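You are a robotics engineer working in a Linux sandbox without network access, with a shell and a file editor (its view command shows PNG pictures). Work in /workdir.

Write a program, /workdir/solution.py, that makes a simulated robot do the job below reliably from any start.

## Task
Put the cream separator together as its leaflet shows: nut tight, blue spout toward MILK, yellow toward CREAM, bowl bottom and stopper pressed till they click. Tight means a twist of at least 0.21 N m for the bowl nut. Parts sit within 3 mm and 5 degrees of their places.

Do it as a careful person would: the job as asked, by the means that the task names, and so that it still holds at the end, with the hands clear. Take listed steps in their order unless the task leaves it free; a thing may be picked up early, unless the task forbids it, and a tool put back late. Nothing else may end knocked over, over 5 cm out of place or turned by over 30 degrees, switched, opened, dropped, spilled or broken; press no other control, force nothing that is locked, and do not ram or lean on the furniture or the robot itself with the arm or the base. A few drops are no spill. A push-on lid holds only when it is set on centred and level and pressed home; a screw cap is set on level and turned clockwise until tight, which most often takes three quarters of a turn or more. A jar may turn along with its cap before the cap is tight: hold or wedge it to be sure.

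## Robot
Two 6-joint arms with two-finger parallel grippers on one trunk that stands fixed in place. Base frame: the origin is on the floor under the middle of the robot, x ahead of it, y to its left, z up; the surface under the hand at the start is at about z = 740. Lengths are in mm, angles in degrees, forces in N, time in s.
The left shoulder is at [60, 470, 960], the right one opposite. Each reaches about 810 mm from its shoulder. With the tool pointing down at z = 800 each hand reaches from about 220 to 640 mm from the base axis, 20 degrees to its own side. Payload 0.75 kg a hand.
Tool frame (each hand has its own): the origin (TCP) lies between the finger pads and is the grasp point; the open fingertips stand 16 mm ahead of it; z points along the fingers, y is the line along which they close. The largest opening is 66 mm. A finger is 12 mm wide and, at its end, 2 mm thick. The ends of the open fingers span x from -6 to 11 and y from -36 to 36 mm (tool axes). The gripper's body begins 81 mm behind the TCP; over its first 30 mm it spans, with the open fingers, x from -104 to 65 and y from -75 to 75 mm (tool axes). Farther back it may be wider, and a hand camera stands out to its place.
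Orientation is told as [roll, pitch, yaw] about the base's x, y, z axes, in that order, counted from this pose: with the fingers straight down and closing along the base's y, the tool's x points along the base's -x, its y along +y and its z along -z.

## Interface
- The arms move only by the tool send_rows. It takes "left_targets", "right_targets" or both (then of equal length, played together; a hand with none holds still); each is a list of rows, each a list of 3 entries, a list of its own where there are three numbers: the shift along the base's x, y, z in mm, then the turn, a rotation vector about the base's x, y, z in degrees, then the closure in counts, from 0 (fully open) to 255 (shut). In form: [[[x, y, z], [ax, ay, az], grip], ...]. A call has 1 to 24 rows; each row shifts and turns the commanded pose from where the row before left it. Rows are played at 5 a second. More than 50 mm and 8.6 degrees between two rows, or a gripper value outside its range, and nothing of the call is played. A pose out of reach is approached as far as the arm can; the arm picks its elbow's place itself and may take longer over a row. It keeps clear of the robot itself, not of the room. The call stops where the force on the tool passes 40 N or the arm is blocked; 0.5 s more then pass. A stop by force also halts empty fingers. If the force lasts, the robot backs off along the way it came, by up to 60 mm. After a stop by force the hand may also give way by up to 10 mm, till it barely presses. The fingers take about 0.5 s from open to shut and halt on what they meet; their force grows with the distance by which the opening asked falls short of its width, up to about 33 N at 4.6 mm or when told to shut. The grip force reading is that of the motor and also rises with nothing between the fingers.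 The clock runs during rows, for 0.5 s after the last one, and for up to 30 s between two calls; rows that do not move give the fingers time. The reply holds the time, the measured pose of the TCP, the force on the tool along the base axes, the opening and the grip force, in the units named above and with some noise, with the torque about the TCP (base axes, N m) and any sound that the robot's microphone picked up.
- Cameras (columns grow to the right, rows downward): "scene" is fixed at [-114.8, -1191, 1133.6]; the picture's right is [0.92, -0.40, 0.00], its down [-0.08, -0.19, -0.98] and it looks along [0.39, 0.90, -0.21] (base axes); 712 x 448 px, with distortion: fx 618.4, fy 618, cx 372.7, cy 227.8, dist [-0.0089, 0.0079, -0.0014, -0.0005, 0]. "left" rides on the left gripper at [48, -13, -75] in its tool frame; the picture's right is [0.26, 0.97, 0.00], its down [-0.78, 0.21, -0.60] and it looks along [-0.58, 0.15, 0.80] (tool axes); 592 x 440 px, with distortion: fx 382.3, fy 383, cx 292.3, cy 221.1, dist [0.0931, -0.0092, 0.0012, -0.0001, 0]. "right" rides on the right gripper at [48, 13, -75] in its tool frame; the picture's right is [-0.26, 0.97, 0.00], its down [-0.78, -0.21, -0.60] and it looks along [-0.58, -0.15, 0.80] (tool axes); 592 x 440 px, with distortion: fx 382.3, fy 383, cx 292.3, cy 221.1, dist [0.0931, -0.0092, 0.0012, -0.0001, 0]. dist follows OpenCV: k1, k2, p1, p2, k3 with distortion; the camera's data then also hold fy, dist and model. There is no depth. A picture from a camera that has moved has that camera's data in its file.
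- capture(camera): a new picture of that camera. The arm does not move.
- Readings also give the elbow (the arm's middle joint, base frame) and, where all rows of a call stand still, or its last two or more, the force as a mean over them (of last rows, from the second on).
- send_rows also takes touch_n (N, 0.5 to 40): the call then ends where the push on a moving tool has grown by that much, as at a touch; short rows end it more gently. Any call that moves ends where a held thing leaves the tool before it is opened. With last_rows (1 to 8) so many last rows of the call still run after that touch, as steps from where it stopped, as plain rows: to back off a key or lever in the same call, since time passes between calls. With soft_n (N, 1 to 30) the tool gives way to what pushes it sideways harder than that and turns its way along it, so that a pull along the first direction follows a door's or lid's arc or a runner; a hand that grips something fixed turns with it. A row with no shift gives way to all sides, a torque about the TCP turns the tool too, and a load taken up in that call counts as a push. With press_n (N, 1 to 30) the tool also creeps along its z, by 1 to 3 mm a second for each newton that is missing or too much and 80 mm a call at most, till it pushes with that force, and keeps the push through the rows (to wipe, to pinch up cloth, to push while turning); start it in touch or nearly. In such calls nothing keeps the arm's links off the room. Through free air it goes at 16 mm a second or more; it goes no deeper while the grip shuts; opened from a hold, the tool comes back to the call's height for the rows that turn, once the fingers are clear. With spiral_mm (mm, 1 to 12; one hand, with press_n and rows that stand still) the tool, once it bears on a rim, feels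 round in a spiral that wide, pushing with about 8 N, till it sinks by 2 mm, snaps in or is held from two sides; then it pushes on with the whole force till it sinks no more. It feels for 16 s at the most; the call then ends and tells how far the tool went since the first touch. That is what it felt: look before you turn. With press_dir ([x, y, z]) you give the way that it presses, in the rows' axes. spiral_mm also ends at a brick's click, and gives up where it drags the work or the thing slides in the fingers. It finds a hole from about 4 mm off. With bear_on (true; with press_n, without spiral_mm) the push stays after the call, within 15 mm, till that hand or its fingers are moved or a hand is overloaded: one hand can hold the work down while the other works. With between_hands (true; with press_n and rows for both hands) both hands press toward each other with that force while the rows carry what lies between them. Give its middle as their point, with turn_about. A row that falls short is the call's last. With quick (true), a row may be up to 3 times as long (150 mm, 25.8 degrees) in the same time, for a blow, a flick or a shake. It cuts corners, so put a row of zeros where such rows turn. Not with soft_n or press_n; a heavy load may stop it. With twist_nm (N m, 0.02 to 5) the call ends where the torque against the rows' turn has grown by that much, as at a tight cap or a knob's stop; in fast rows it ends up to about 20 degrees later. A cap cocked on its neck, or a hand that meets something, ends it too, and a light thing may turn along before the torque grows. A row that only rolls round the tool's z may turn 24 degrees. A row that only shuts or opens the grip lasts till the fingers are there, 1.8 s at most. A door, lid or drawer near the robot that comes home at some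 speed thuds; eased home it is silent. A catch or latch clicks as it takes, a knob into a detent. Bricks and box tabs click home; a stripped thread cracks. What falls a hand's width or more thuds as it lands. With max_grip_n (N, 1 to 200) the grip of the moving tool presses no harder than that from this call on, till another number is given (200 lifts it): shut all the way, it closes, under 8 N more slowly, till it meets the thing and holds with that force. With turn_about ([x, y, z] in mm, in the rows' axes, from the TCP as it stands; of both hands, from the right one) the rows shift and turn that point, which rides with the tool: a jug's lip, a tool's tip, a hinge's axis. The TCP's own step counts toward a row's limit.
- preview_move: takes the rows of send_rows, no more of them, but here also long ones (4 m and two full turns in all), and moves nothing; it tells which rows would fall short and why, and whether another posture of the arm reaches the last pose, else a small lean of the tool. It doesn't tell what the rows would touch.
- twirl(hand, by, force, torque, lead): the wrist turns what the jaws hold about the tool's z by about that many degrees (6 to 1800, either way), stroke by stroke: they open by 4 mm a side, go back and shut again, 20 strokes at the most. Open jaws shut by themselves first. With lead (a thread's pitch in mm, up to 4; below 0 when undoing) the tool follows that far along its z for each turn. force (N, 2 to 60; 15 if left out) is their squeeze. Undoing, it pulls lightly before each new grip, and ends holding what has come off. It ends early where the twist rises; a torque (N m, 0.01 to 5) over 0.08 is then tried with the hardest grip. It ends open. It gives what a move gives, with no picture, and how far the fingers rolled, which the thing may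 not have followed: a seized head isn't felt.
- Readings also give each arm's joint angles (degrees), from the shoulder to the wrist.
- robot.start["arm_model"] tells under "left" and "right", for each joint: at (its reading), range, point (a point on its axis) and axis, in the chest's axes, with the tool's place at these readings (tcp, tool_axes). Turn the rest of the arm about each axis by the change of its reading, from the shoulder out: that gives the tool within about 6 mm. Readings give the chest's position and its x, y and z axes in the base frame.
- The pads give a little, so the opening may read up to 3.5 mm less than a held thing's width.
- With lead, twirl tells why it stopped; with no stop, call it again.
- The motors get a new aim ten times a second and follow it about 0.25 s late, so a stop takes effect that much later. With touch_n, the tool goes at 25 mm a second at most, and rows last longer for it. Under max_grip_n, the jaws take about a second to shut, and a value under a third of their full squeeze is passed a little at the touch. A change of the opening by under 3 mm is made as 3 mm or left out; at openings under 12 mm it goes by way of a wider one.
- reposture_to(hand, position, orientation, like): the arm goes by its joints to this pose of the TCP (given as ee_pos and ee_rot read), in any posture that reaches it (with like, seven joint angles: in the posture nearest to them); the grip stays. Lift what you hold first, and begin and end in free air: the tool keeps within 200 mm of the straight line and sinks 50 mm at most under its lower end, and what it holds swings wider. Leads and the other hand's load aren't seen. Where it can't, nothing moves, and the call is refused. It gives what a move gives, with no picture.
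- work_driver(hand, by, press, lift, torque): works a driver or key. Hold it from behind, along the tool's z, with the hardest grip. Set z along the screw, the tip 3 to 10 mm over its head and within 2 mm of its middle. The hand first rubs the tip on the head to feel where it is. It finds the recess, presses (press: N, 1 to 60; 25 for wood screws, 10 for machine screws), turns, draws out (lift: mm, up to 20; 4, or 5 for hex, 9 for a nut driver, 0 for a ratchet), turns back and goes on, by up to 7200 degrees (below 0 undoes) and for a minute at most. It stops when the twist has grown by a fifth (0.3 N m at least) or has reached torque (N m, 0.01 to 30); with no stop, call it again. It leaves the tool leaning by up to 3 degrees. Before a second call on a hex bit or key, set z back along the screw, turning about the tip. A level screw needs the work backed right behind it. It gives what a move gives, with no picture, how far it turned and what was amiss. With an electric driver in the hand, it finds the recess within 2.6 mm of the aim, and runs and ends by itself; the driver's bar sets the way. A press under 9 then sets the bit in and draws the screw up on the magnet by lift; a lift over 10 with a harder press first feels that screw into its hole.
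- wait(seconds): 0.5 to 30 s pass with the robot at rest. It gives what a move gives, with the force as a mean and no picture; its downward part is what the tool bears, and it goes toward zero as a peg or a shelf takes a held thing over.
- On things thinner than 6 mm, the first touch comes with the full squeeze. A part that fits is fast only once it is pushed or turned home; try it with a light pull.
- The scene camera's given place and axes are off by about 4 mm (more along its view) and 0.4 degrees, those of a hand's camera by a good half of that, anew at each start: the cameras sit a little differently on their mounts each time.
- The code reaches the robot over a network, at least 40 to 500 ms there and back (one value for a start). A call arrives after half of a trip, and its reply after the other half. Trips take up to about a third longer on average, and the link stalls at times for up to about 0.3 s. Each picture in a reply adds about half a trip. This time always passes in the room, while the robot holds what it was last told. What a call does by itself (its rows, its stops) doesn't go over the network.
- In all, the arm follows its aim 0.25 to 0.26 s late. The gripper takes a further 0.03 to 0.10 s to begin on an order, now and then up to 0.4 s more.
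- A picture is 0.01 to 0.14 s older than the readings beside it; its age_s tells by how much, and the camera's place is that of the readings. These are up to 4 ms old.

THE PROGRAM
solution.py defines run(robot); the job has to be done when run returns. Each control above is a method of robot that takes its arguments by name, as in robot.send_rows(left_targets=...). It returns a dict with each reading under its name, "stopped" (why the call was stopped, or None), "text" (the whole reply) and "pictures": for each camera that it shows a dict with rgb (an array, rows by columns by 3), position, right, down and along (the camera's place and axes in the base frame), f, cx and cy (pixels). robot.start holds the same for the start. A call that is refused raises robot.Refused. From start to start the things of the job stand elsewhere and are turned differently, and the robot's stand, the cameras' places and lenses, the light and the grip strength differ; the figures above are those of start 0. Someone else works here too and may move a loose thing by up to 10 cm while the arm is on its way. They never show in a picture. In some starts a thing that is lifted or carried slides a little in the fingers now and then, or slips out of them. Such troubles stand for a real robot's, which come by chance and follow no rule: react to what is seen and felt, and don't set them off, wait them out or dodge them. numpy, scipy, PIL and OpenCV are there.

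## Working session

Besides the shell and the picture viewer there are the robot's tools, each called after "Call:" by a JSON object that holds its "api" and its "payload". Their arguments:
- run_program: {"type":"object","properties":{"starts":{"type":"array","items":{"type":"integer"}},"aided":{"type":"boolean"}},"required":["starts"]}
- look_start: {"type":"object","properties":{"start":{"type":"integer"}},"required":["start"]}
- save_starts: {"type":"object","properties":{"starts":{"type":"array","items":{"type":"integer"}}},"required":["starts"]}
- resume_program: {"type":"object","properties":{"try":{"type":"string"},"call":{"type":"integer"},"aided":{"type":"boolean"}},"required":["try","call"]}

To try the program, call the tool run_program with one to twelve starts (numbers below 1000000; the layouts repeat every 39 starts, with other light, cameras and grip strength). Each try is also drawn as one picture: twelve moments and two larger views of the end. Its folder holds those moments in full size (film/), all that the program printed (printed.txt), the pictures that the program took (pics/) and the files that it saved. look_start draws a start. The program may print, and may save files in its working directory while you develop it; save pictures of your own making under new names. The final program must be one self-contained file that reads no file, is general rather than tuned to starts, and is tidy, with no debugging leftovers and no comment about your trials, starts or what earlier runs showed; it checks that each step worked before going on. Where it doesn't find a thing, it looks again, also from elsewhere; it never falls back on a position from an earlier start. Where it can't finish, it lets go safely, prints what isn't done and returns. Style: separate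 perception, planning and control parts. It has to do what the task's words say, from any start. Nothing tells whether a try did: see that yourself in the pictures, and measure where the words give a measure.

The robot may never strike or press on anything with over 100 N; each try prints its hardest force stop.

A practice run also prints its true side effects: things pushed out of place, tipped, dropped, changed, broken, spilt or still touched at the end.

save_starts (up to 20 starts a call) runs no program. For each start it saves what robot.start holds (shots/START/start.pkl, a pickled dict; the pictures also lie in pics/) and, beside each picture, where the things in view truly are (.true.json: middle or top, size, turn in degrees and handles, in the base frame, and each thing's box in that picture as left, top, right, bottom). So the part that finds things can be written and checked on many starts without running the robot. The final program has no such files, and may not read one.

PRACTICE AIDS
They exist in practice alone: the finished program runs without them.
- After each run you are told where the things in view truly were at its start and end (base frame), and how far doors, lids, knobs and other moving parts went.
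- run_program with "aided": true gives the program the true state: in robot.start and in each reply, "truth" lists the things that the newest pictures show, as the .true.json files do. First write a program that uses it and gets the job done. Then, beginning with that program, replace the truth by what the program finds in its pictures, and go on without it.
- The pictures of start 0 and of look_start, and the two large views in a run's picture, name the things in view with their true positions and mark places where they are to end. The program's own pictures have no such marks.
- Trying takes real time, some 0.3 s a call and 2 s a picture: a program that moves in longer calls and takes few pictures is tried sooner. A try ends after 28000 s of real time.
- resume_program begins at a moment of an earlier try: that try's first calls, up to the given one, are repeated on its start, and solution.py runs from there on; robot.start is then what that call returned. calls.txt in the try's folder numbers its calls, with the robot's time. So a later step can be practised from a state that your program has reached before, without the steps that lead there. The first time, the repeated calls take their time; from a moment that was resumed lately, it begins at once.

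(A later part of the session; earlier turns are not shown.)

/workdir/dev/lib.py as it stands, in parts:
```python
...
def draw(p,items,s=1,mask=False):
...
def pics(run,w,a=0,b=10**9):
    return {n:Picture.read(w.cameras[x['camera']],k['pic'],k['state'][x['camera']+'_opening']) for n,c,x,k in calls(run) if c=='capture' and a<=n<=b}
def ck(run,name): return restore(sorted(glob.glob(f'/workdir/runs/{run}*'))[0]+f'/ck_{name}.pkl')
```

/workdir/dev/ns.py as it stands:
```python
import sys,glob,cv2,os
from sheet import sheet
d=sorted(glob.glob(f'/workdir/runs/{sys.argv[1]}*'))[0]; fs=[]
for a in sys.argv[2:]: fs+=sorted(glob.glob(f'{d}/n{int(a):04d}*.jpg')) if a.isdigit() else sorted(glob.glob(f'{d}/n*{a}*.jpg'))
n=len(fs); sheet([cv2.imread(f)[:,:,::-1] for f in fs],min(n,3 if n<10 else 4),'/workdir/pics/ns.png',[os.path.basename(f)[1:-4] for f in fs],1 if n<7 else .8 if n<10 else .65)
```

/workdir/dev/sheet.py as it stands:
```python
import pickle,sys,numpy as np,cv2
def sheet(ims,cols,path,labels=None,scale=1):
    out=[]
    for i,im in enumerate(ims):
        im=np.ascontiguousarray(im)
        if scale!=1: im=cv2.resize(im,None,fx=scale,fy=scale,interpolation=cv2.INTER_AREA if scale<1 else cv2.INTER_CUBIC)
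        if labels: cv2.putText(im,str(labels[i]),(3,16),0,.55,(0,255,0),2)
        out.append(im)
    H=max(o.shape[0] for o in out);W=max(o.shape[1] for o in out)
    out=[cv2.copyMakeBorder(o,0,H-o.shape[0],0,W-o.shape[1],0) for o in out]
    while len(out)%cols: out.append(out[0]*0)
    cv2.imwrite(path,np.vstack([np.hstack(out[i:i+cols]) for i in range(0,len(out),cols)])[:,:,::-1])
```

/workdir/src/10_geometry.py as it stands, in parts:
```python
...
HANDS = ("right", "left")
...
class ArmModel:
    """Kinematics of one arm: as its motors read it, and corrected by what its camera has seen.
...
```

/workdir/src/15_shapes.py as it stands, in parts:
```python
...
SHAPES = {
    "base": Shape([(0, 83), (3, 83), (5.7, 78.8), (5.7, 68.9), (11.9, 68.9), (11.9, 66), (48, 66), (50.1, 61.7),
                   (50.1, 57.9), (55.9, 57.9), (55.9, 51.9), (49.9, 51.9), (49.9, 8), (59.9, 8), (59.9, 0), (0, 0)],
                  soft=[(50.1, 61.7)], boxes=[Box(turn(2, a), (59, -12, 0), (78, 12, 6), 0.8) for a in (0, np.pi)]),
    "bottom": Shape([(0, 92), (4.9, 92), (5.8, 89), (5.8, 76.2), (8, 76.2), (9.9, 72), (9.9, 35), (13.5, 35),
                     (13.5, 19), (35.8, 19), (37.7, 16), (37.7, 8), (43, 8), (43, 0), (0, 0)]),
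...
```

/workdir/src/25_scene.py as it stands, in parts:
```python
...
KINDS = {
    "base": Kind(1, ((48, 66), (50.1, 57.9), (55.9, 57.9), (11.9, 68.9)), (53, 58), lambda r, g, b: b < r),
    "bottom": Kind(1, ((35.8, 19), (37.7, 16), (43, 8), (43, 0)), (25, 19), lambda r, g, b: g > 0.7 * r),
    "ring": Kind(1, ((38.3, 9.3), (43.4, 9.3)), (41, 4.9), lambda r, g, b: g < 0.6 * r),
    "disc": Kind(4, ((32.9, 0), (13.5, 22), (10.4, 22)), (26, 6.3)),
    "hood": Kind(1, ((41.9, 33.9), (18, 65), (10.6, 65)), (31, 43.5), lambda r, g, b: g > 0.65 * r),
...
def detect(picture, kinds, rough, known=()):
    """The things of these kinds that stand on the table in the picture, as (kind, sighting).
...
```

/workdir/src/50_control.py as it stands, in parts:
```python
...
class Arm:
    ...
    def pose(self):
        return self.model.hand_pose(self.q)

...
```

Call:
{"api": "run_program", "payload": {"starts": [117,119,121,122,123,124,126,129,130,132,133,142]}}

```text
start 117: the program ran to its end; ended at 1512 s after 922 calls; force stops 0; side effects: none; picture: runs/033_start117/film.png
truly, at the start (base frame, mm): rubber ring middle [272.0, 305.0, 751.0], turned -81.0 degrees; steel disc middle [456.0, 379.0, 751.0], turned 152.0 degrees; steel disc middle [385.0, 261.0, 751.0], turned -90.0 degrees; steel disc middle [637.0, 286.0, 751.0], turned 32.0 degrees; brass top disc middle [496.0, 257.0, 751.0], turned 28.0 degrees; bowl hood middle [540.0, 8.0, 772.0], turned -6.0 degrees; blue milk spout middle [279.0, -182.0, 772.0], turned 94.0 degrees; yellow cream spout middle [489.0, -175.0, 766.0], turned -7.0 degrees; float chamber middle [286.0, -364.0, 759.0], turned -61.0 degrees; orange float middle [630.0, -311.0, 752.0], turned -43.0 degrees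; milk can middle [468.0, -335.0, 779.0], turned -80.0 degrees; bowl bottom middle [400.0, 118.0, 786.0], turned -177.0 degrees; bowl nut middle [253.0, 65.0, 747.0], turned 67.0 degrees; can stopper middle [448.0, -88.0, 750.0], turned -121.0 degrees; stopper holder middle [260.0, 0.0, 751.0], turned -90.0 degrees; ring rest middle [272.0, 305.0, 744.0], turned -81.0 degrees
truly, at the end (base frame, mm): blue milk spout middle [420.0, 25.0, 830.0], turned -91.0 degrees; yellow cream spout middle [411.0, -20.0, 882.0], turned -114.0 degrees; float chamber middle [422.0, 3.0, 921.0], turned 119.0 degrees; milk can middle [422.0, 2.0, 968.0], turned -63.0 degrees; can stopper middle [422.0, 2.0, 987.0], turned -137.0 degrees; ring rest middle [272.0, 306.0, 744.0], turned -81.0 degrees
second steel disc: the left arm: stopped in row 5 (left hand): the held thing left the tool; the commanded pose is now the measured one
brass disc: the left arm: stopped in row 7 (left hand): the held thing left the tool; the commanded pose is now the measured one
float chamber: the part stands askew in its seat
stopper: the fingers closed to 16.4 mm
stopper: the fingers closed to 16.8 mm
stopper: the part isn't where it was
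The separator is put together.

start 119: the program ran to its end; ended at 1215 s after 736 calls; force stops 0; side effects: none; picture: runs/033_start119/film.png
truly, at the start (base frame, mm): rubber ring middle [309.0, 154.0, 751.0], turned -93.0 degrees; steel disc middle [401.0, 23.0, 751.0], turned -96.0 degrees; steel disc middle [561.0, 125.0, 751.0], turned 25.0 degrees; steel disc middle [671.0, 224.0, 751.0], turned -92.0 degrees; brass top disc middle [452.0, 188.0, 751.0], turned -173.0 degrees; bowl hood middle [519.0, -19.0, 772.0], turned -90.0 degrees; blue milk spout middle [280.0, -347.0, 772.0], turned 97.0 degrees; yellow cream spout middle [421.0, -337.0, 766.0], turned -92.0 degrees; float chamber middle [425.0, -499.0, 759.0], turned -94.0 degrees; orange float middle [543.0, -414.0, 752.0], turned -50.0 degrees; milk can middle [693.0, -481.0, 779.0], turned -77.0 degrees; bowl bottom middle [302.0, -56.0, 786.0], turned -95.0 degrees; bowl nut middle [559.0, -161.0, 747.0], turned -56.0 degrees; ring rest middle [309.0, 154.0, 744.0], turned -93.0 degrees; stopper holder middle [260.0, -150.0, 751.0], turned -90.0 degrees
truly, at the end (base frame, mm): rubber ring middle [419.0, -150.0, 820.0], turned -118.0 degrees; brass top disc middle [420.0, -150.0, 865.0], turned 138.0 degrees; bowl hood middle [420.0, -150.0, 854.0], turned -89.0 degrees; blue milk spout middle [419.0, -126.0, 830.0], turned -89.0 degrees; yellow cream spout middle [420.0, -176.0, 882.0], turned -90.0 degrees; float chamber middle [420.0, -151.0, 921.0], turned -43.0 degrees; milk can middle [421.0, -150.0, 968.0], turned -27.0 degrees; bowl bottom middle [420.0, -150.0, 855.0], turned -114.0 degrees; can stopper middle [421.0, -150.0, 987.0], turned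 -163.0 degrees
The separator is put together.

start 121: the program ran to its end; ended at 1055 s after 857 calls; force stops 0; side effects: none; picture: runs/033_start121/film.png
truly, at the start (base frame, mm): rubber ring middle [272.0, 205.0, 751.0], turned -83.0 degrees; steel disc middle [618.0, 243.0, 751.0], turned 101.0 degrees; steel disc middle [439.0, -7.0, 751.0], turned 107.0 degrees; steel disc middle [402.0, 134.0, 751.0], turned 111.0 degrees; brass top disc middle [392.0, 232.0, 751.0], turned 101.0 degrees; bowl hood middle [505.0, 143.0, 772.0], turned -91.0 degrees; blue milk spout middle [274.0, -289.0, 772.0], turned 92.0 degrees; yellow cream spout middle [412.0, -251.0, 766.0], turned -84.0 degrees; float chamber middle [358.0, -460.0, 759.0], turned -166.0 degrees; orange float middle [558.0, -245.0, 752.0], turned -28.0 degrees; milk can middle [516.0, -444.0, 779.0], turned -86.0 degrees; bowl bottom middle [288.0, 61.0, 786.0], turned -89.0 degrees; bowl nut middle [554.0, -165.0, 747.0], turned 100.0 degrees; can stopper middle [336.0, -21.0, 751.0], turned 97.0 degrees; stopper holder middle [260.0, -100.0, 751.0], turned -90.0 degrees; ring rest middle [272.0, 205.0, 744.0], turned -83.0 degrees
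truly, at the end (base frame, mm): rubber ring middle [421.0, -100.0, 820.0], turned 172.0 degrees; steel disc middle [420.0, -101.0, 849.0], turned 29.0 degrees; steel disc middle [420.0, -100.0, 841.0], turned 96.0 degrees; bowl hood middle [420.0, -100.0, 854.0], turned -143.0 degrees; blue milk spout middle [419.0, -76.0, 830.0], turned -90.0 degrees; yellow cream spout middle [420.0, -125.0, 882.0], turned -90.0 degrees; float chamber middle [421.0, -101.0, 921.0], turned -126.0 degrees; milk can middle [422.0, -101.0, 968.0], turned -46.0 degrees; bowl bottom middle [420.0, -100.0, 855.0], turned -110.0 degrees; bowl nut middle [420.0, -100.0, 894.0], turned 131.0 degrees; can stopper middle [422.0, -101.0, 987.0], turned 165.0 degrees; ring rest middle [271.0, 204.0, 744.0], turned -83.0 degrees
second steel disc: the part isn't where it was
yellow spout: the part stands askew in its seat
yellow spout: the fingers closed to 8.5 mm
milk can: the part stands askew in its seat
The separator is put together.

start 122: the program ran to its end; ended at 996 s after 615 calls; force stops 0; side effects: none; picture: runs/033_start122/film.png
truly, at the start (base frame, mm): rubber ring middle [272.0, 225.0, 751.0], turned -86.0 degrees; steel disc middle [548.0, -48.0, 751.0], turned -29.0 degrees; steel disc middle [259.0, 331.0, 751.0], turned -175.0 degrees; steel disc middle [392.0, 187.0, 751.0], turned -4.0 degrees; brass top disc middle [599.0, 266.0, 751.0], turned 177.0 degrees; bowl hood middle [501.0, 128.0, 772.0], turned -85.0 degrees; blue milk spout middle [290.0, -234.0, 772.0], turned 90.0 degrees; yellow cream spout middle [435.0, -216.0, 766.0], turned -83.0 degrees; float chamber middle [500.0, -405.0, 759.0], turned -170.0 degrees; orange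 float middle [570.0, -209.0, 752.0], turned 98.0 degrees; milk can middle [683.0, -358.0, 779.0], turned -170.0 degrees; bowl bottom middle [253.0, 98.0, 786.0], turned -92.0 degrees; bowl nut middle [287.0, -117.0, 747.0], turned 131.0 degrees; can stopper middle [378.0, 18.0, 750.0], turned -75.0 degrees; stopper holder middle [260.0, -50.0, 751.0], turned -90.0 degrees; ring rest middle [272.0, 225.0, 744.0], turned -86.0 degrees
truly, at the end (base frame, mm): blue milk spout middle [421.0, -26.0, 830.0], turned -92.0 degrees; yellow cream spout middle [420.0, -74.0, 882.0], turned -89.0 degrees; float chamber middle [421.0, -49.0, 921.0], turned -130.0 degrees; milk can middle [420.0, -50.0, 968.0], turned -130.0 degrees; can stopper middle [420.0, -50.0, 987.0], turned 172.0 degrees; ring rest middle [272.0, 224.0, 744.0], turned -86.0 degrees
The separator is put together.

start 123: the program ran to its end; ended at 1236 s after 759 calls; force stops 1, the hardest at 46 N; side effects: none; picture: runs/033_start123/film.png
truly, at the start (base frame, mm): rubber ring middle [263.0, 143.0, 751.0], turned -86.0 degrees; steel disc middle [465.0, -23.0, 751.0], turned 85.0 degrees; steel disc middle [383.0, 99.0, 751.0], turned 99.0 degrees; steel disc middle [420.0, 228.0, 751.0], turned 86.0 degrees; brass top disc middle [652.0, 188.0, 751.0], turned 176.0 degrees; bowl hood middle [544.0, 84.0, 772.0], turned 8.0 degrees; blue milk spout middle [268.0, -342.0, 772.0], turned 95.0 degrees; yellow cream spout middle [510.0, -268.0, 766.0], turned 163.0 degrees; float chamber middle [322.0, -511.0, 759.0], turned 80.0 degrees; orange float middle [555.0, -136.0, 752.0], turned -116.0 degrees; milk can middle [545.0, -470.0, 779.0], turned 55.0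 degrees; bowl bottom middle [262.0, -11.0, 786.0], turned -98.0 degrees; bowl nut middle [502.0, 229.0, 747.0], turned -159.0 degrees; can stopper middle [299.0, -142.0, 751.0], turned -113.0 degrees; stopper holder middle [260.0, -150.0, 751.0], turned -90.0 degrees; ring rest middle [263.0, 143.0, 744.0], turned -86.0 degrees
truly, at the end (base frame, mm): blue milk spout middle [420.0, -126.0, 830.0], turned -89.0 degrees; yellow cream spout middle [420.0, -175.0, 882.0], turned -90.0 degrees; milk can middle [419.0, -151.0, 968.0], turned 96.0 degrees; bowl nut middle [420.0, -150.0, 894.0], turned 162.0 degrees; can stopper middle [419.0, -151.0, 987.0], turned -157.0 degrees
stopper: the right arm: stopped in row 1 (right hand): the force on the tool passed its limit at 46 N (the readings are from after the stop); the commanded pose is now the measured one
The separator is put together.

start 124: the program ran to its end; ended at 1300 s after 963 calls; force stops 1, the hardest at 40 N; side effects: none; picture: runs/033_start124/film.png
truly, at the start (base frame, mm): rubber ring middle [305.0, 159.0, 751.0], turned -97.0 degrees; steel disc middle [389.0, 23.0, 751.0], turned 34.0 degrees; steel disc middle [436.0, 121.0, 751.0], turned -89.0 degrees; steel disc middle [431.0, 274.0, 751.0], turned -90.0 degrees; brass top disc middle [556.0, 271.0, 751.0], turned -93.0 degrees; bowl hood middle [545.0, 144.0, 772.0], turned -95.0 degrees; blue milk spout middle [284.0, -279.0, 772.0], turned 99.0 degrees; yellow cream spout middle [430.0, -284.0, 766.0], turned -90.0 degrees; float chamber middle [412.0, -467.0, 759.0], turned 177.0 degrees; orange float middle [555.0, -245.0, 752.0], turned 1.0 degrees; milk can middle [601.0, -457.0, 779.0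], turned -135.0 degrees; bowl bottom middle [279.0, 7.0, 786.0], turned -86.0 degrees; bowl nut middle [564.0, -22.0, 747.0], turned 139.0 degrees; can stopper middle [477.0, 7.0, 751.0], turned -135.0 degrees; ring rest middle [305.0, 159.0, 744.0], turned -97.0 degrees; stopper holder middle [260.0, -100.0, 751.0], turned -90.0 degrees
truly, at the end (base frame, mm): blue milk spout middle [420.0, -75.0, 830.0], turned -89.0 degrees; yellow cream spout middle [419.0, -122.0, 882.0], turned -93.0 degrees; float chamber middle [422.0, -98.0, 921.0], turned -138.0 degrees; milk can middle [421.0, -98.0, 968.0], turned -99.0 degrees; can stopper middle [421.0, -98.0, 987.0], turned 126.0 degrees; ring rest middle [305.0, 159.0, 744.0], turned -97.0 degrees
float: the part stands askew in its seat
stopper: the right arm: stopped in row 1 (right hand): the force on the tool passed its limit at 40 N (the readings are from after the stop); the commanded pose is now the measured one
stopper: the part doesn't click
stopper: the part doesn't click
stopper: the part doesn't click
stopper: the part doesn't click
stopper: the part doesn't click
stopper: the part doesn't click
gave up on the stopper
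Not done: stopper

start 126: the program ran to its end; ended at 1215 s after 748 calls; force stops 0; side effects: none; picture: runs/033_start126/film.png
truly, at the start (base frame, mm): rubber ring middle [286.0, 217.0, 751.0], turned -98.0 degrees; steel disc middle [490.0, 14.0, 751.0], turned 55.0 degrees; steel disc middle [412.0, 146.0, 751.0], turned -101.0 degrees; steel disc middle [507.0, 287.0, 751.0], turned 16.0 degrees; brass top disc middle [528.0, 145.0, 751.0], turned -87.0 degrees; bowl hood middle [620.0, 271.0, 772.0], turned -3.0 degrees; blue milk spout middle [290.0, -284.0, 772.0], turned 90.0 degrees; yellow cream spout middle [471.0, -291.0, 766.0], turned 5.0 degrees; float chamber middle [298.0, -451.0, 759.0], turned -93.0 degrees; orange float middle [563.0, -94.0, 752.0], turned -157.0 degrees; milk can middle [466.0, -479.0, 779.0], turned 38.0 degrees; bowl bottom middle [345.0, 8.0, 786.0], turned -57.0 degrees; bowl nut middle [514.0, -178.0, 747.0], turned -164.0 degrees; can stopper middle [249.0, -170.0, 750.0], turned 173.0 degrees; stopper holder middle [260.0, -100.0, 751.0], turned -90.0 degrees; ring rest middle [286.0, 217.0, 744.0], turned -98.0 degrees
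truly, at the end (base frame, mm): rubber ring middle [420.0, -100.0, 820.0], turned -107.0 degrees; steel disc middle [420.0, -100.0, 841.0], turned 41.0 degrees; steel disc middle [420.0, -100.0, 857.0], turned -131.0 degrees; steel disc middle [420.0, -100.0, 849.0], turned -32.0 degrees; brass top disc middle [420.0, -100.0, 865.0], turned -127.0 degrees; bowl hood middle [420.0, -99.0, 854.0], turned -54.0 degrees; blue milk spout middle [419.0, -76.0, 830.0], turned -90.0 degrees; yellow cream spout middle [420.0, -125.0, 882.0], turned -90.0 degrees; float chamber middle [419.0, -102.0, 921.0], turned -53.0 degrees; orange float middle [418.0, -102.0, 927.0], turned 162.0 degrees; milk can middle [418.0, -102.0, 968.0], turned 88.0 degrees; bowl bottom middle [420.0, -100.0, 855.0], turned -57.0 degrees; can stopper middle [418.0, -102.0, 987.0], turned -179.0 degrees; ring rest middle [286.0, 218.0, 744.0], turned -98.0 degrees
The separator is put together.

start 129: the program ran to its end; ended at 1229 s after 795 calls; force stops 0; side effects: sep cream is still touched; picture: runs/033_start129/film.png
truly, at the start (base frame, mm): rubber ring middle [296.0, 105.0, 751.0], turned -119.0 degrees; steel disc middle [649.0, 123.0, 751.0], turned 7.0 degrees; steel disc middle [437.0, 145.0, 751.0], turned -15.0 degrees; steel disc middle [305.0, 239.0, 751.0], turned 97.0 degrees; brass top disc middle [563.0, 195.0, 751.0], turned -91.0 degrees; bowl hood middle [509.0, -71.0, 772.0], turned 48.0 degrees; blue milk spout middle [260.0, -300.0, 772.0], turned 88.0 degrees; yellow cream spout middle [417.0, -304.0, 766.0], turned -85.0 degrees; float chamber middle [272.0, -495.0, 759.0], turned -99.0 degrees; orange float middle [553.0, -351.0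, 752.0], turned -150.0 degrees; milk can middle [512.0, -518.0, 779.0], turned 86.0 degrees; bowl bottom middle [352.0, -46.0, 786.0], turned -136.0 degrees; bowl nut middle [664.0, 236.0, 747.0], turned 90.0 degrees; can stopper middle [555.0, -237.0, 750.0], turned -49.0 degrees; ring rest middle [296.0, 105.0, 744.0], turned -119.0 degrees; stopper holder middle [260.0, -150.0, 751.0], turned -90.0 degrees
truly, at the end (base frame, mm): rubber ring middle [420.0, -150.0, 820.0], turned -70.0 degrees; bowl hood middle [419.0, -150.0, 855.0], turned 36.0 degrees; blue milk spout middle [260.0, -300.0, 772.0], turned 88.0 degrees; yellow cream spout middle [304.0, -547.0, 991.0], turned -105.0 degrees; float chamber middle [272.0, -495.0, 759.0], turned -99.0 degrees; orange float middle [553.0, -351.0, 752.0], turned -150.0 degrees; milk can middle [512.0, -518.0, 779.0], turned 86.0 degrees; bowl bottom middle [420.0, -150.0, 855.0], turned -148.0 degrees; bowl nut middle [381.0, -281.0, 747.0], turned 6.0 degrees; stopper holder middle [260.0, -150.0, 751.0], turned -90.0 degrees
rubber ring: the part isn't where it was
rubber ring: the part isn't where it was
rubber ring: the part isn't where it was
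rubber ring: the part isn't where it was
rubber ring: the part isn't where it was
first steel disc: the part isn't where it was
first steel disc: the part isn't where it was
second steel disc: the part isn't where it was
third steel disc: the part isn't where it was
brass disc: the part isn't where it was
bowl nut: the part isn't where it was
bowl nut: the part doesn't go down to its seat
bowl nut: the part doesn't go down to its seat
bowl nut: no arm can bring the part to its place
bowl nut: no arm can bring the part to its place
bowl nut: no arm can bring the part to its place
bowl nut: no arm can bring the part to its place
gave up on the bowl nut
Not done: bowl nut, blue spout, yellow spout, float chamber, float, milk can, stopper

start 130: the program ran to its end; ended at 891 s after 709 calls; force stops 0; side effects: none; picture: runs/033_start130/film.png
truly, at the start (base frame, mm): rubber ring middle [280.0, 289.0, 751.0], turned -72.0 degrees; steel disc middle [393.0, 128.0, 751.0], turned -71.0 degrees; steel disc middle [404.0, 241.0, 751.0], turned -98.0 degrees; steel disc middle [726.0, 295.0, 751.0], turned -11.0 degrees; brass top disc middle [488.0, 368.0, 751.0], turned -121.0 degrees; bowl hood middle [516.0, 179.0, 772.0], turned 21.0 degrees; blue milk spout middle [324.0, -135.0, 772.0], turned 79.0 degrees; yellow cream spout middle [505.0, -171.0, 766.0], turned 147.0 degrees; float chamber middle [324.0, -307.0, 759.0], turned -96.0 degrees; orange float middle [517.0, 60.0, 752.0], turned -88.0 degrees; milk can middle [480.0, -357.0, 779.0], turned -167.0 degrees; bowl bottom middle [284.0, 98.0, 786.0], turned -98.0 degrees; bowl nut middle [385.0, 325.0, 747.0], turned -180.0 degrees; can stopper middle [593.0, -51.0,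 750.0], turned -9.0 degrees; stopper holder middle [260.0, 0.0, 751.0], turned -90.0 degrees; ring rest middle [280.0, 289.0, 744.0], turned -72.0 degrees
truly, at the end (base frame, mm): blue milk spout middle [420.0, 25.0, 830.0], turned -90.0 degrees; yellow cream spout middle [421.0, -23.0, 882.0], turned -90.0 degrees; float chamber middle [420.0, 1.0, 921.0], turned -141.0 degrees; orange float middle [420.0, -1.0, 927.0], turned -83.0 degrees; milk can middle [421.0, 1.0, 968.0], turned -156.0 degrees; can stopper middle [421.0, 1.0, 987.0], turned -92.0 degrees; ring rest middle [280.0, 289.0, 744.0], turned -72.0 degrees
yellow spout: the part stands askew in its seat
float chamber: the right arm can't reach there
The separator is put together.

start 132: the program ran to its end; ended at 1136 s after 770 calls; force stops 0; side effects: none; picture: runs/033_start132/film.png
truly, at the start (base frame, mm): rubber ring middle [273.0, 182.0, 751.0], turned -101.0 degrees; steel disc middle [390.0, 13.0, 751.0], turned 102.0 degrees; steel disc middle [502.0, 169.0, 751.0], turned -89.0 degrees; steel disc middle [399.0, 203.0, 751.0], turned -93.0 degrees; brass top disc middle [624.0, 192.0, 751.0], turned -13.0 degrees; bowl hood middle [521.0, 57.0, 772.0], turned -179.0 degrees; blue milk spout middle [287.0, -324.0, 772.0], turned 92.0 degrees; yellow cream spout middle [445.0, -243.0, 766.0], turned -71.0 degrees; float chamber middle [348.0, -508.0, 759.0], turned -114.0 degrees; orange float middle [583.0, -237.0, 752.0], turned -94.0 degrees; milk can middle [680.0, -450.0, 779.0], turned 98.0 degrees; bowl bottom middle [270.0, 38.0, 786.0], turned -105.0 degrees; bowl nut middle [490.0, -29.0, 747.0], turned -131.0 degrees; can stopper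 middle [321.0, -85.0, 750.0], turned 160.0 degrees; stopper holder middle [260.0, -100.0, 751.0], turned -90.0 degrees; ring rest middle [273.0, 182.0, 744.0], turned -101.0 degrees
truly, at the end (base frame, mm): rubber ring middle [421.0, -100.0, 820.0], turned 95.0 degrees; steel disc middle [420.0, -100.0, 841.0], turned 82.0 degrees; steel disc middle [420.0, -101.0, 849.0], turned -129.0 degrees; steel disc middle [420.0, -101.0, 857.0], turned -144.0 degrees; brass top disc middle [420.0, -100.0, 865.0], turned -54.0 degrees; bowl hood middle [419.0, -100.0, 854.0], turned 144.0 degrees; blue milk spout middle [422.0, -77.0, 830.0], turned -94.0 degrees; yellow cream spout middle [420.0, -124.0, 882.0], turned -90.0 degrees; float chamber middle [420.0, -101.0, 921.0], turned -64.0 degrees; milk can middle [420.0, -100.0, 968.0], turned 137.0 degrees; bowl bottom middle [420.0, -100.0, 855.0], turned -125.0 degrees; bowl nut middle [420.0, -100.0, 894.0], turned -169.0 degrees; can stopper middle [420.0, -100.0, 987.0], turned -155.0 degrees; ring rest middle [275.0, 184.0, 744.0], turned -101.0 degrees
second steel disc: the part isn't where it was
The separator is put together.

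start 133: the program ran to its end; ended at 869 s after 685 calls; force stops 0; side effects: none; picture: runs/033_start133/film.png
truly, at the start (base frame, mm): rubber ring middle [343.0, -1.0, 751.0], turned -63.0 degrees; steel disc middle [601.0, -256.0, 751.0], turned -172.0 degrees; steel disc middle [467.0, 85.0, 751.0], turned -76.0 degrees; steel disc middle [332.0, 141.0, 751.0], turned -18.0 degrees; brass top disc middle [592.0, 125.0, 751.0], turned -93.0 degrees; bowl hood middle [582.0, -63.0, 772.0], turned 97.0 degrees; blue milk spout middle [362.0, -433.0, 772.0], turned 87.0 degrees; yellow cream spout middle [591.0, -429.0, 766.0], turned -87.0 degrees; float chamber middle [327.0, -601.0, 759.0], turned -109.0 degrees; orange float middle [608.0, -167.0, 752.0], turned 143.0 degrees; milk can middle [553.0, -607.0, 779.0], turned -175.0 degrees; bowl bottom middle [475.0, -101.0, 786.0], turned -90.0 degrees; bowl nut middle [294.0, -133.0, 747.0], turned -90.0 degrees; can stopper middle [338.0, -185.0, 750.0], turned -88.0 degrees; ring rest middle [343.0, -1.0, 744.0], turned -63.0 degrees; stopper holder middle [310.0, -250.0, 751.0], turned -90.0 degrees
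truly, at the end (base frame, mm): rubber ring middle [470.0, -249.0, 820.0], turned -63.0 degrees; steel disc middle [469.0, -250.0, 841.0], turned -163.0 degrees; steel disc middle [471.0, -250.0, 857.0], turned -108.0 degrees; steel disc middle [470.0, -250.0, 849.0], turned -68.0 degrees; brass top disc middle [469.0, -250.0, 865.0], turned -143.0 degrees; bowl hood middle [470.0, -250.0, 854.0], turned 86.0 degrees; blue milk spout middle [470.0, -227.0, 830.0], turned -90.0 degrees; yellow cream spout middle [469.0, -274.0, 882.0], turned -91.0 degrees; float chamber middle [469.0, -251.0, 921.0], turned -49.0 degrees; orange float middle [469.0, -250.0, 927.0], turned 103.0 degrees; milk can middle [469.0, -251.0, 968.0], turned -127.0 degrees; bowl bottom middle [470.0, -250.0, 855.0], turned -101.0 degrees; can stopper middle [469.0, -251.0, 987.0], turned 110.0 degrees; stopper holder middle [310.0, -250.0, 751.0], turned -90.0 degrees
third steel disc: the fingers closed to 22.3 mm
third steel disc: the part isn't where it was
The separator is put together.

start 142: the program ran to its end; ended at 1363 s after 845 calls; force stops 1, the hardest at 40 N; side effects: none; picture: runs/033_start142/film.png
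truly, at the start (base frame, mm): rubber ring middle [338.0, 104.0, 751.0], turned -73.0 degrees; steel disc middle [445.0, -24.0, 751.0], turned 20.0 degrees; steel disc middle [500.0, 117.0, 751.0], turned -95.0 degrees; steel disc middle [476.0, 225.0, 751.0], turned 131.0 degrees; brass top disc middle [653.0, 148.0, 751.0], turned -22.0 degrees; bowl hood middle [573.0, 3.0, 772.0], turned -67.0 degrees; blue milk spout middle [342.0, -316.0, 772.0], turned 90.0 degrees; yellow cream spout middle [506.0, -317.0, 766.0], turned -106.0 degrees; float chamber middle [390.0, -513.0, 759.0], turned 147.0 degrees; orange float middle [609.0, -167.0, 752.0], turned 120.0 degrees; milk can middle [718.0, -465.0, 779.0], turned -20.0 degrees; bowl bottom middle [303.0, -21.0, 786.0], turned -89.0 degrees; bowl nut middle [626.0, -94.0, 747.0], turned 111.0 degrees; can stopper middle [537.0, -133.0, 754.0], turned 97.0 degrees; ring rest middle [338.0, 104.0, 744.0], turned -73.0 degrees; stopper holder middle [310.0, -150.0, 751.0], turned -90.0 degrees
truly, at the end (base frame, mm): rubber ring middle [471.0, -150.0, 820.0], turned -61.0 degrees; steel disc middle [471.0, -150.0, 841.0], turned 10.0 degrees; steel disc middle [471.0, -150.0, 849.0], turned -131.0 degrees; steel disc middle [471.0, -150.0, 857.0], turned 90.0 degrees; brass top disc middle [471.0, -150.0, 865.0], turned -92.0 degrees; blue milk spout middle [470.0, -126.0, 830.0], turned -90.0 degrees; yellow cream spout middle [472.0, -175.0, 882.0], turned -87.0 degrees; milk can middle [472.0, -149.0, 968.0], turned 64.0 degrees; bowl bottom middle [470.0, -150.0, 855.0], turned -110.0 degrees; can stopper middle [665.0, -121.0, 751.0], turned -179.0 degrees
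third steel disc: the part isn't where it was
third steel disc: the left arm: stopped in row 4 (left hand): the held thing left the tool; the commanded pose is now the measured one
third steel disc: the left arm: stopped in row 12 (left hand): the held thing left the tool; the commanded pose is now the measured one
blue spout: the right arm: stopped in row 4 (right hand): the held thing left the tool; the commanded pose is now the measured one
yellow spout: the right arm: stopped in row 1 (right hand): the force on the tool passed its limit at 40 N (the readings are from after the stop); the commanded pose is now the measured one
stopper: no arm can bring the part to its place
stopper: no arm can bring the part to its place
stopper: no arm can bring the part to its place
stopper: no arm can bring the part to its place
stopper: no arm can bring the part to its place
stopper: no arm can bring the part to its place
stopper: no arm can bring the part to its place
gave up on the stopper
Not done: stopper
```

```bash
cd /workdir
grep -v " near \| in miss\| down z" runs/033_start129/notes.txt | cut -c1-170 | sed -n 1,75p
```

```text
[24] inks front=178.00 inks=[0.0, 0.0]
[24] inks front=358.00 inks=[0.0, 0.0]
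[27] gone kind=disc s=0.18 share=0.62
[27] inks front=178.00 inks=[np.float32(-1.2465062), 0.0]
[27] checkpoint step0 call=27 t=175.68
[27] ==== bowl bottom 
[27] plan direct=0.01 relay=False side=right tilt=0.00
[29] gone kind=disc s=0.08 share=1.00
[29] gone kind=disc s=0.09 share=0.89
[29] before grip there=True fresh=True s=0.63 share=0.72 off=[ 0.    0.09  0.16  0.1  -0.03  0.  ] votes=0.00
[32] before grip there=True fresh=True s=0.68 share=0.72 off=[ 0.1   0.11 -0.14  0.08 -0.01  0.  ] votes=0.00
[35] at grip miss=[-0.14 -0.24  0.08 -0.03  0.11 -0.11]
[36] closed miss=[ 0.32  0.52  0.24  0.2   0.06 -0.19] opening=19.40 width=19.80 f=[-2.5 -5.2  5.3]
[38] held scores=[0.73 0.7 ] moved=[-0.21 -0.22  0.3   0.02 -0.08  0.  ]
[40] held scores=[0.68 0.65] moved=[ 0.03 -0.01 -0.03 -0.02 -0.    0.  ]
[42] held scores=[0.66 0.63] moved=[ 0.01  0.    0.01  0.   -0.01 -0.  ]
[45] entry miss=[-0.15  0.63 -0.65  0.06  0.01  0.11] f=[ 0.3 -0.3 -4.7]
[50] push F=8 z=70.52 f=[ 2.2  0.5 10.7]
[51] push F=14 z=70.42 f=[ 1.   1.2 15.2]
[52] push F=19 z=69.93 f=[ 2.4  2.  19. ]
[53] push F=23 z=69.82 f=[ 1.   1.7 20.3]
[54] reply heard=snap
[54] push F=27 z=67.92 f=[ 4.1  3.2 21.3]
[62] seated off=[-0.18 -0.04  0.01  0.09 -0.06 -0.  ]
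[62] gone kind=nut s=0.12 share=1.00
[62] checkpoint step1 call=62 t=215.27
[62] ==== rubber ring 
[62] plan direct=0.97 relay=False side=right tilt=0.00
[64] before grip there=True fresh=False s=0.74 share=0.87 off=[ 0.02 -0.02  0.19 -0.14 -0.04  0.  ] votes=0.00
[64] TROUBLE why=the part isn't where it was
[66] seated off=None
[68] seated off=None
[70] seated off=None
[70] search missing=['ring', 'disc', 'nut'] spot=[630. 205. 745.]
[73] searched missing=['ring']
[73] search missing=['ring'] spot=[380. 155. 745.]
[75] gone kind=disc s=0.07 share=1.00
[75] searched missing=['ring']
[75] search missing=['ring'] spot=[455.  80. 745.]
[77] searched missing=[]
[77] plan direct=0.97 relay=False side=right tilt=0.00
[80] before grip there=True fresh=False s=0.79 share=0.80 off=[ 0.09 -0.01  0.15  0.01 -0.07 -0.  ] votes=0.00
[80] TROUBLE why=the part isn't where it was
[82] seated off=None
[84] seated off=None
[86] seated off=None
[86] gone kind=disc s=0.06 share=0.93
[86] gone kind=disc s=0.14 share=0.89
[86] search missing=['ring', 'disc'] spot=[380. 180. 745.]
[89] searched missing=['disc']
[89] plan direct=0.99 relay=False side=right tilt=0.00
[92] before grip there=True fresh=False s=0.70 share=0.56 off=[ 0.1   0.06  0.27  0.11 -0.05  0.  ] votes=0.00
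[92] TROUBLE why=the part isn't where it was
[94] seated off=None
[96] seated off=None
[98] seated off=None
[98] gone kind=disc s=0.04 share=0.91
[98] search missing=['ring', 'disc'] spot=[380. 130. 745.]
[101] searched missing=['disc']
[101] plan direct=1.00 relay=False side=right tilt=0.00
[104] before grip there=True fresh=False s=0.82 share=0.67 off=[ 0.01  0.01  0.06  0.02  0.04 -0.  ] votes=0.00
[104] TROUBLE why=the part isn't where it was
[106] seated off=None
[108] seated off=None
[110] seated off=None
[110] gone kind=disc s=0.05 share=0.91
[110] search missing=['ring', 'disc'] spot=[455. 205. 745.]
[113] searched missing=['ring']
[113] search missing=['ring'] spot=[330. -95. 745.]
[116] searched missing=['ring']
[116] search missing=['ring'] spot=[280. 180. 745.]
[119] searched missing=[]
[119] plan direct=0.98 relay=False side=right tilt=0.00
[122] before grip there=True fresh=False s=0.82 share=1.00 off=[-0.02  0.03  0.1   0.02  0.04 -0.  ] votes=0.00
[122] TROUBLE why=the part isn't where it was
```

```bash
cd /workdir; export OMP_NUM_THREADS=1; python dev/ns.py 033_start129 27 29 62 64 75 80; cd dev; python - <<'E'
from lib import *
w=ck('033_start129','step0')
for t in w.scene.things+w.scene.former: print(t.kind,t.place,len(t.sightings),[('L' if s.camera is w.cameras['left'] else 'R') for s in t.sightings], t in w.scene.former)
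for h in HANDS: print(h,w.cameras[h].model.errors/ArmModel.SPREAD, w.cameras[h].mount[:3,3])
E
```

```text
base [ 431.09 -164.79  740.  ] 3 ['R', 'R', 'R'] False
bottom [367.15 -58.49 740.02] 2 ['R', 'R'] False
ring [285.28 102.27 749.27] 1 ['L'] False
disc [553.04 189.34 740.  ] 3 ['L', 'L', 'L'] False
disc [426.99 140.41 740.  ] 3 ['L', 'L', 'L'] False
disc [295.81 235.64 740.  ] 1 ['L'] False
hood [523.24 -89.18 739.99] 3 ['R', 'R', 'R'] False
nut [655.22 229.49 740.  ] 2 ['L', 'L'] False
blue [ 267.27 -284.25  740.  ] 1 ['R'] False
yellow [ 421.01 -293.85  740.  ] 3 ['R', 'R', 'R'] False
chamber [ 270.15 -504.08  740.  ] 2 ['R', 'R'] False
float [ 556.23 -370.16  740.01] 3 ['R', 'R', 'R'] False
can [ 508.92 -536.3   739.99] 2 ['R', 'R'] False
holder [ 271.22 -158.9   740.  ] 1 ['R'] False
stopper [ 527.17 -282.09  748.19] 2 ['R', 'R'] False
disc [638.69 116.77 740.  ] 2 ['L', 'L'] True
right [-0.01  0.24 -0.09 -0.5   0.14  0.1  -0.18 -0.05 -2.58 -0.11  1.03 -0.01  0.2   0.1   0.55  0.62 -0.36 -0.4   0.    0.11] [ 46.12  11.21 -92.41]
left [ 0.06  0.03 -0.13 -0.16 -0.32  0.05  0.1   0.13 -0.67  0.81  0.22 -0.04  0.21  0.51 -0.38  0.03 -0.34  0.41 -0.03  0.02] [ 42.6  -12.26 -92.25]
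```

View /workdir/pics/ns.png

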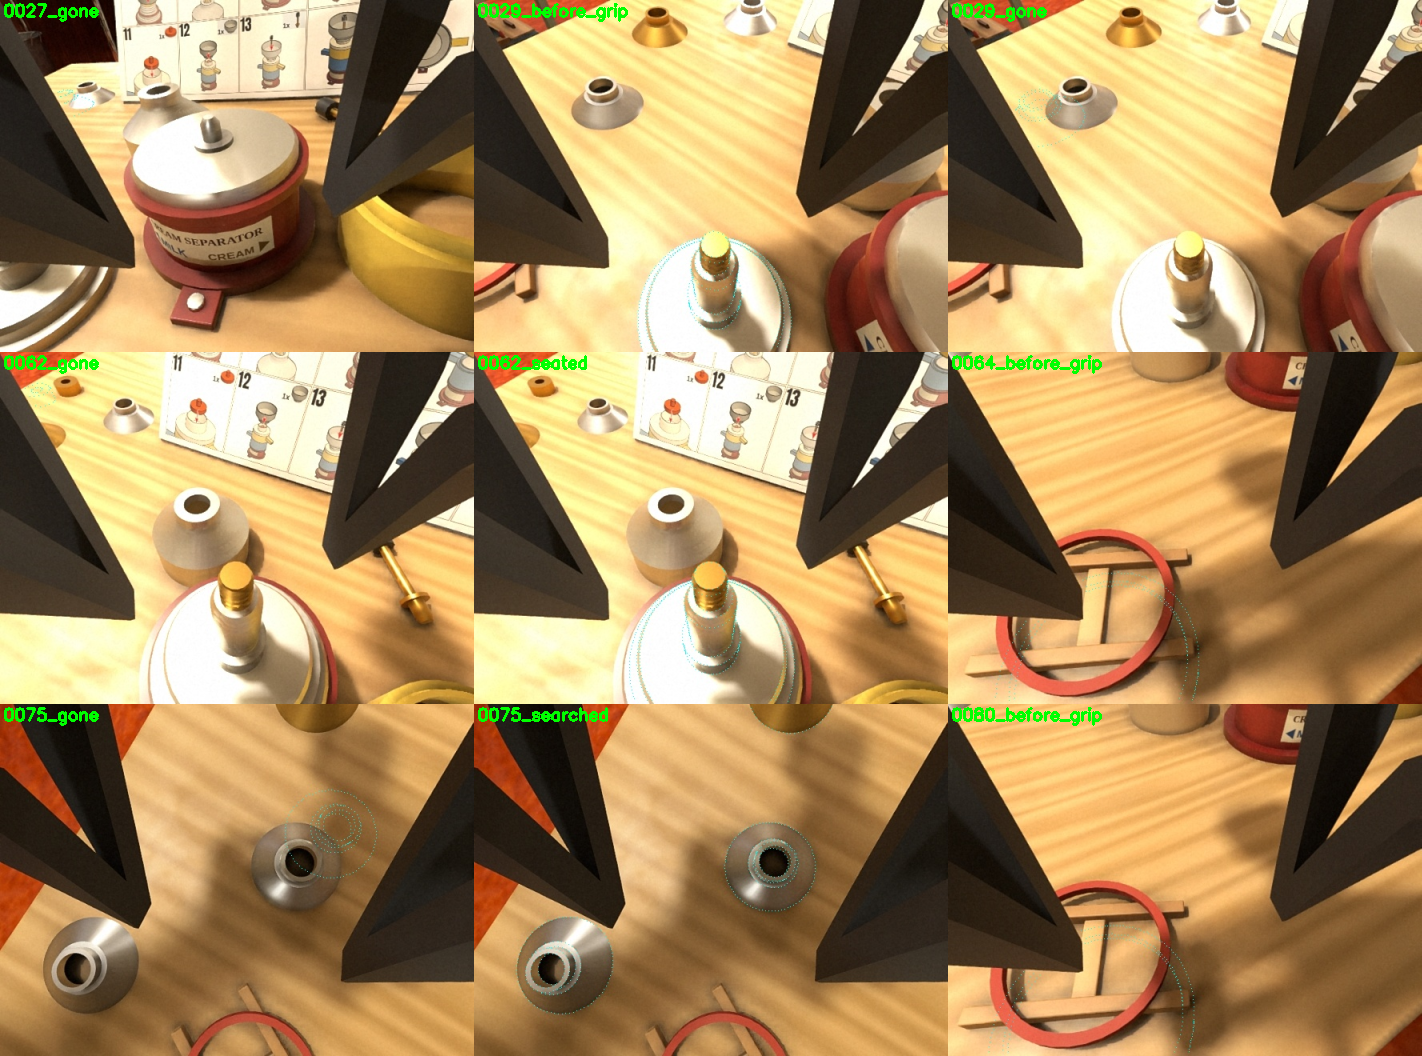

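```bash
cd /workdir/dev; export OMP_NUM_THREADS=1; cat > t49.py <<'E'
from lib import *
run=sys.argv[1]
w=ck(run,'step0')
P=pics(run,w,0,24)
for c in w.cameras.values(): c.model.errors[:]=0
ims=[]
for n,p in P.items():
    F=detect(p,KINDS,True)
    print(n,'L' if p.camera is w.cameras['left'] else 'R',[(k,s.pose[:3,3].round().astype(int).tolist(),round(s.support,2)) for k,s in F])
    ims.append(cv2.resize(draw(p,[(SHAPES[k],s.pose) for k,s in F])[:,:,::-1],None,fx=.6,fy=.6,interpolation=cv2.INTER_AREA))
while len(ims)%4: ims.append(ims[0]*0)
cv2.imwrite('/workdir/pics/a.png',np.vstack([np.hstack(ims[i:i+4]) for i in range(0,len(ims),4)]))
E
python t49.py 033_start129; python - <<'E'
from lib import *
for d in sorted(glob.glob('/workdir/runs/026*')+glob.glob('/workdir/runs/033*')):
    w=ck(d.split('/')[-1],'step0')
    print(d[-13:],[t.kind for t in w.scene.things+w.scene.former if len({id(s.camera) for s in t.sightings})>1])
E
```

```text
3 R [('chamber', [282, -458, 746], 0.77), ('holder', [280, -459, 746], 0.55)]
5 R []
7 R [('float', [546, -326, 739], 0.74), ('holder', [671, -285, 722], 0.6)]
9 R [('float', [536, -328, 725], 0.62)]
11 R [('holder', [238, -131, 750], 0.73)]
13 R [('holder', [510, -40, 729], 0.71), ('stopper', [515, -246, 746], 0.65), ('stopper', [513, -245, 749], 0.64)]
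16 L [('disc', [314, 239, 734], 0.78), ('disc', [444, 145, 740], 0.65)]
18 L [('nut', [673, 240, 736], 0.8), ('disc', [570, 199, 733], 0.72)]
20 L [('disc', [570, 194, 741], 0.79), ('nut', [673, 237, 743], 0.78), ('disc', [445, 143, 734], 0.72), ('disc', [656, 124, 744], 0.69)]
22 L [('disc', [565, 191, 743], 0.87), ('disc', [652, 120, 746], 0.86), ('hood', [516, -76, 739], 0.64)]
24 L [('disc', [441, 141, 742], 0.84), ('ring', [300, 100, 745], 0.75), ('bottom', [359, -51, 737], 0.74)]
/026_start103 ['bottom', 'ring', 'disc', 'hood', 'nut', 'float', 'holder']
/026_start106 ['disc', 'float', 'holder', 'stopper']
/026_start110 ['base', 'bottom', 'disc', 'disc', 'hood', 'nut', 'holder']
/026_start111 ['bottom', 'ring']
/026_start114 ['base', 'bottom', 'disc', 'disc', 'hood', 'yellow', 'float', 'stopper']
/026_start115 ['bottom', 'ring', 'disc', 'nut', 'float', 'holder']
/026_start116 ['base', 'bottom', 'disc', 'holder', 'stopper']
s/026_start86 ['base', 'bottom', 'ring', 'disc', 'holder', 'stopper']
s/026_start88 ['base', 'bottom', 'disc', 'disc', 'float', 'holder']
s/026_start89 ['ring', 'disc', 'disc', 'disc']
s/026_start92 ['base', 'ring', 'disc', 'disc', 'hood', 'nut', 'blue', 'float', 'holder']
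s/026_start95 ['bottom', 'ring', 'disc', 'hood']
/033_start117 ['base', 'bottom', 'hood', 'holder']
/033_start119 ['bottom', 'disc', 'disc', 'disc', 'hood']
/033_start121 ['disc', 'disc']
/033_start122 ['base', 'disc', 'holder']
/033_start123 ['base', 'disc', 'disc', 'yellow', 'float']
/033_start124 ['bottom', 'disc', 'disc', 'nut', 'stopper']
/033_start126 ['bottom', 'disc', 'disc', 'float']
/033_start129 []
/033_start130 ['base', 'disc', 'holder', 'stopper']
/033_start132 ['disc']
/033_start133 ['ring', 'disc', 'hood']
/033_start142 ['base', 'bottom', 'ring', 'disc', 'disc', 'disc', 'hood', 'nut', 'float', 'holder']
```

View /workdir/pics/a.png

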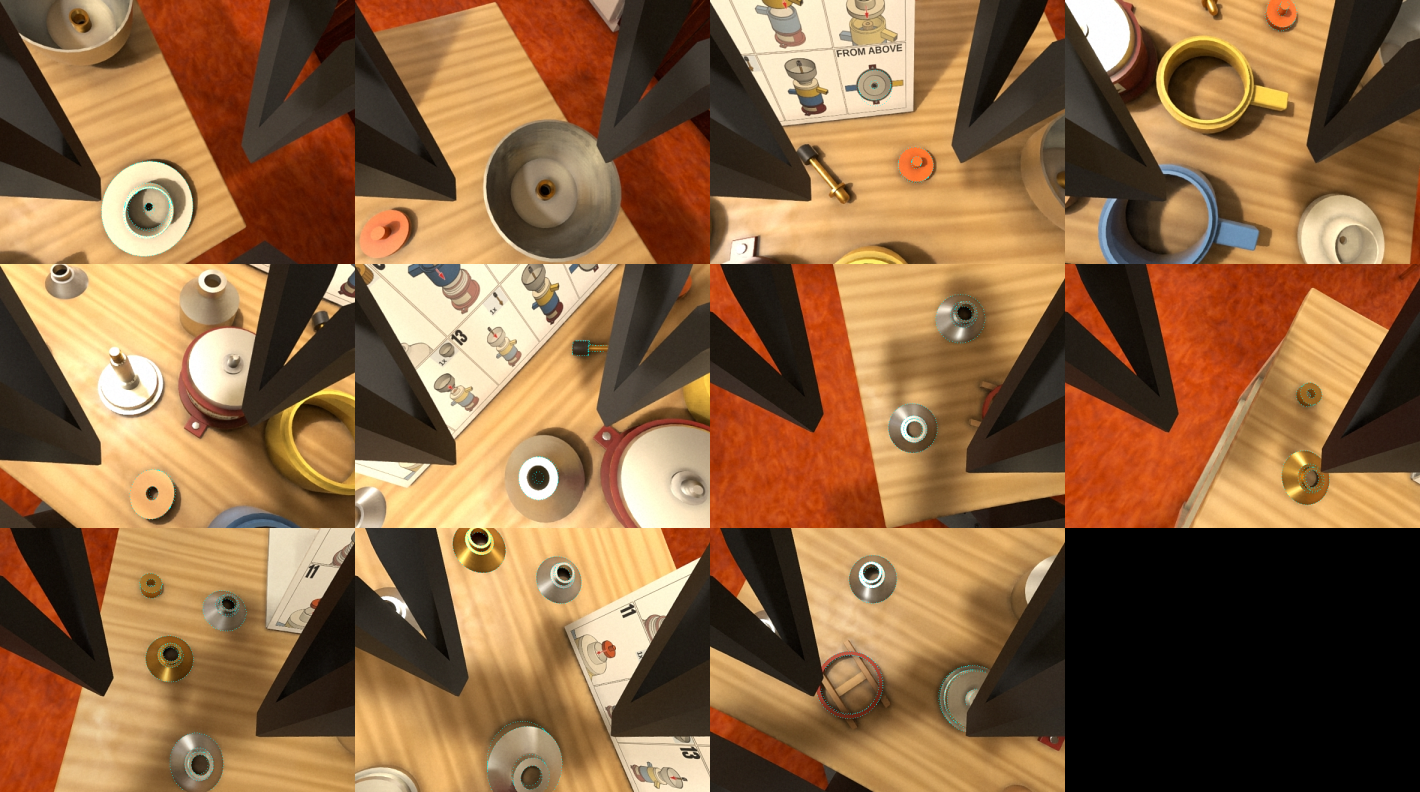

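```bash
cd /workdir; export OMP_NUM_THREADS=1; grep -v " near \| in miss\| down z" runs/033_start129/notes.txt | cut -c1-170 | sed -n '/==== bowl nut/,$p' | grep -v "entry miss\|held scores" | head -60
```

```text
[481] ==== bowl nut 
[481] plan direct=inf relay=2.94 side=None tilt=None
[481] move kind=nut start=[655.44 229.11 739.99] to=[297.28 -56.03 740.  ] side=left cost=2.90
[484] before grip there=True fresh=True s=0.61 share=1.00 off=[ 0.76 -0.02 -1.17 -0.22 -0.2   0.  ] votes=0.00
[487] before grip there=True fresh=True s=0.56 share=1.00 off=[ 0.75 -0.31 -1.12 -0.23 -0.31  0.  ] votes=0.00
[490] at grip miss=[ 0.52 -0.57 -0.26 -0.22  0.07  0.19]
[491] closed miss=[ 1.09 -0.74 -0.09 -0.2  -0.16  0.13] opening=30.60 width=31.60 f=[-4.3  2.4  1.9]
[505] plan direct=0.04 relay=False side=right tilt=0.00
[508] gone kind=nut s=0.07 share=1.00
[508] before grip there=False fresh=False s=0.54 share=1.00 off=[ 0.21 -0.42 -0.82 -0.13 -0.02  0.  ] votes=0.00
[508] TROUBLE why=the part isn't where it was
[509] plan direct=0.04 relay=False side=right tilt=0.00
[511] before grip there=True fresh=True s=0.68 share=1.00 off=[ 0.2   0.21 -0.52  0.73 -0.28  0.  ] votes=0.00
[514] before grip there=True fresh=True s=0.63 share=1.00 off=[ 0.15  0.   -0.24  0.66 -0.23  0.  ] votes=0.00
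[517] at grip miss=[ 0.55  0.52 -0.3   0.05  0.27 -0.28]
[518] closed miss=[ 1.05  1.18 -0.21  0.21  0.15 -0.26] opening=30.20 width=31.60 f=[-0.7 -1.6  2.6]
[622] TROUBLE why=the part doesn't go down to its seat
[637] plan direct=0.40 relay=False side=right tilt=5.00
[639] before grip there=True fresh=True s=0.68 share=1.00 off=[ 0.22  0.02 -0.4   0.15 -0.71 -0.  ] votes=0.00
[642] before grip there=True fresh=True s=0.62 share=1.00 off=[ 0.13  0.15 -0.23  0.07 -0.56 -0.  ] votes=0.00
[645] at grip miss=[ 0.63  0.16 -0.51 -0.09  0.09 -0.12]
[646] closed miss=[ 1.29  1.27 -0.48  0.08 -0.18 -0.1 ] opening=30.20 width=31.60 f=[-0.5  0.   1.6]
[751] TROUBLE why=the part doesn't go down to its seat
[765] gone kind=stopper s=0.08 share=0.81
[765] plan direct=inf relay=None side=None tilt=None
[765] TROUBLE why=no arm can bring the part to its place
[771] plan direct=inf relay=None side=None tilt=None
[771] TROUBLE why=no arm can bring the part to its place
[777] plan direct=inf relay=None side=None tilt=None
[777] TROUBLE why=no arm can bring the part to its place
[783] plan direct=inf relay=None side=None tilt=None
[783] TROUBLE why=no arm can bring the part to its place
```

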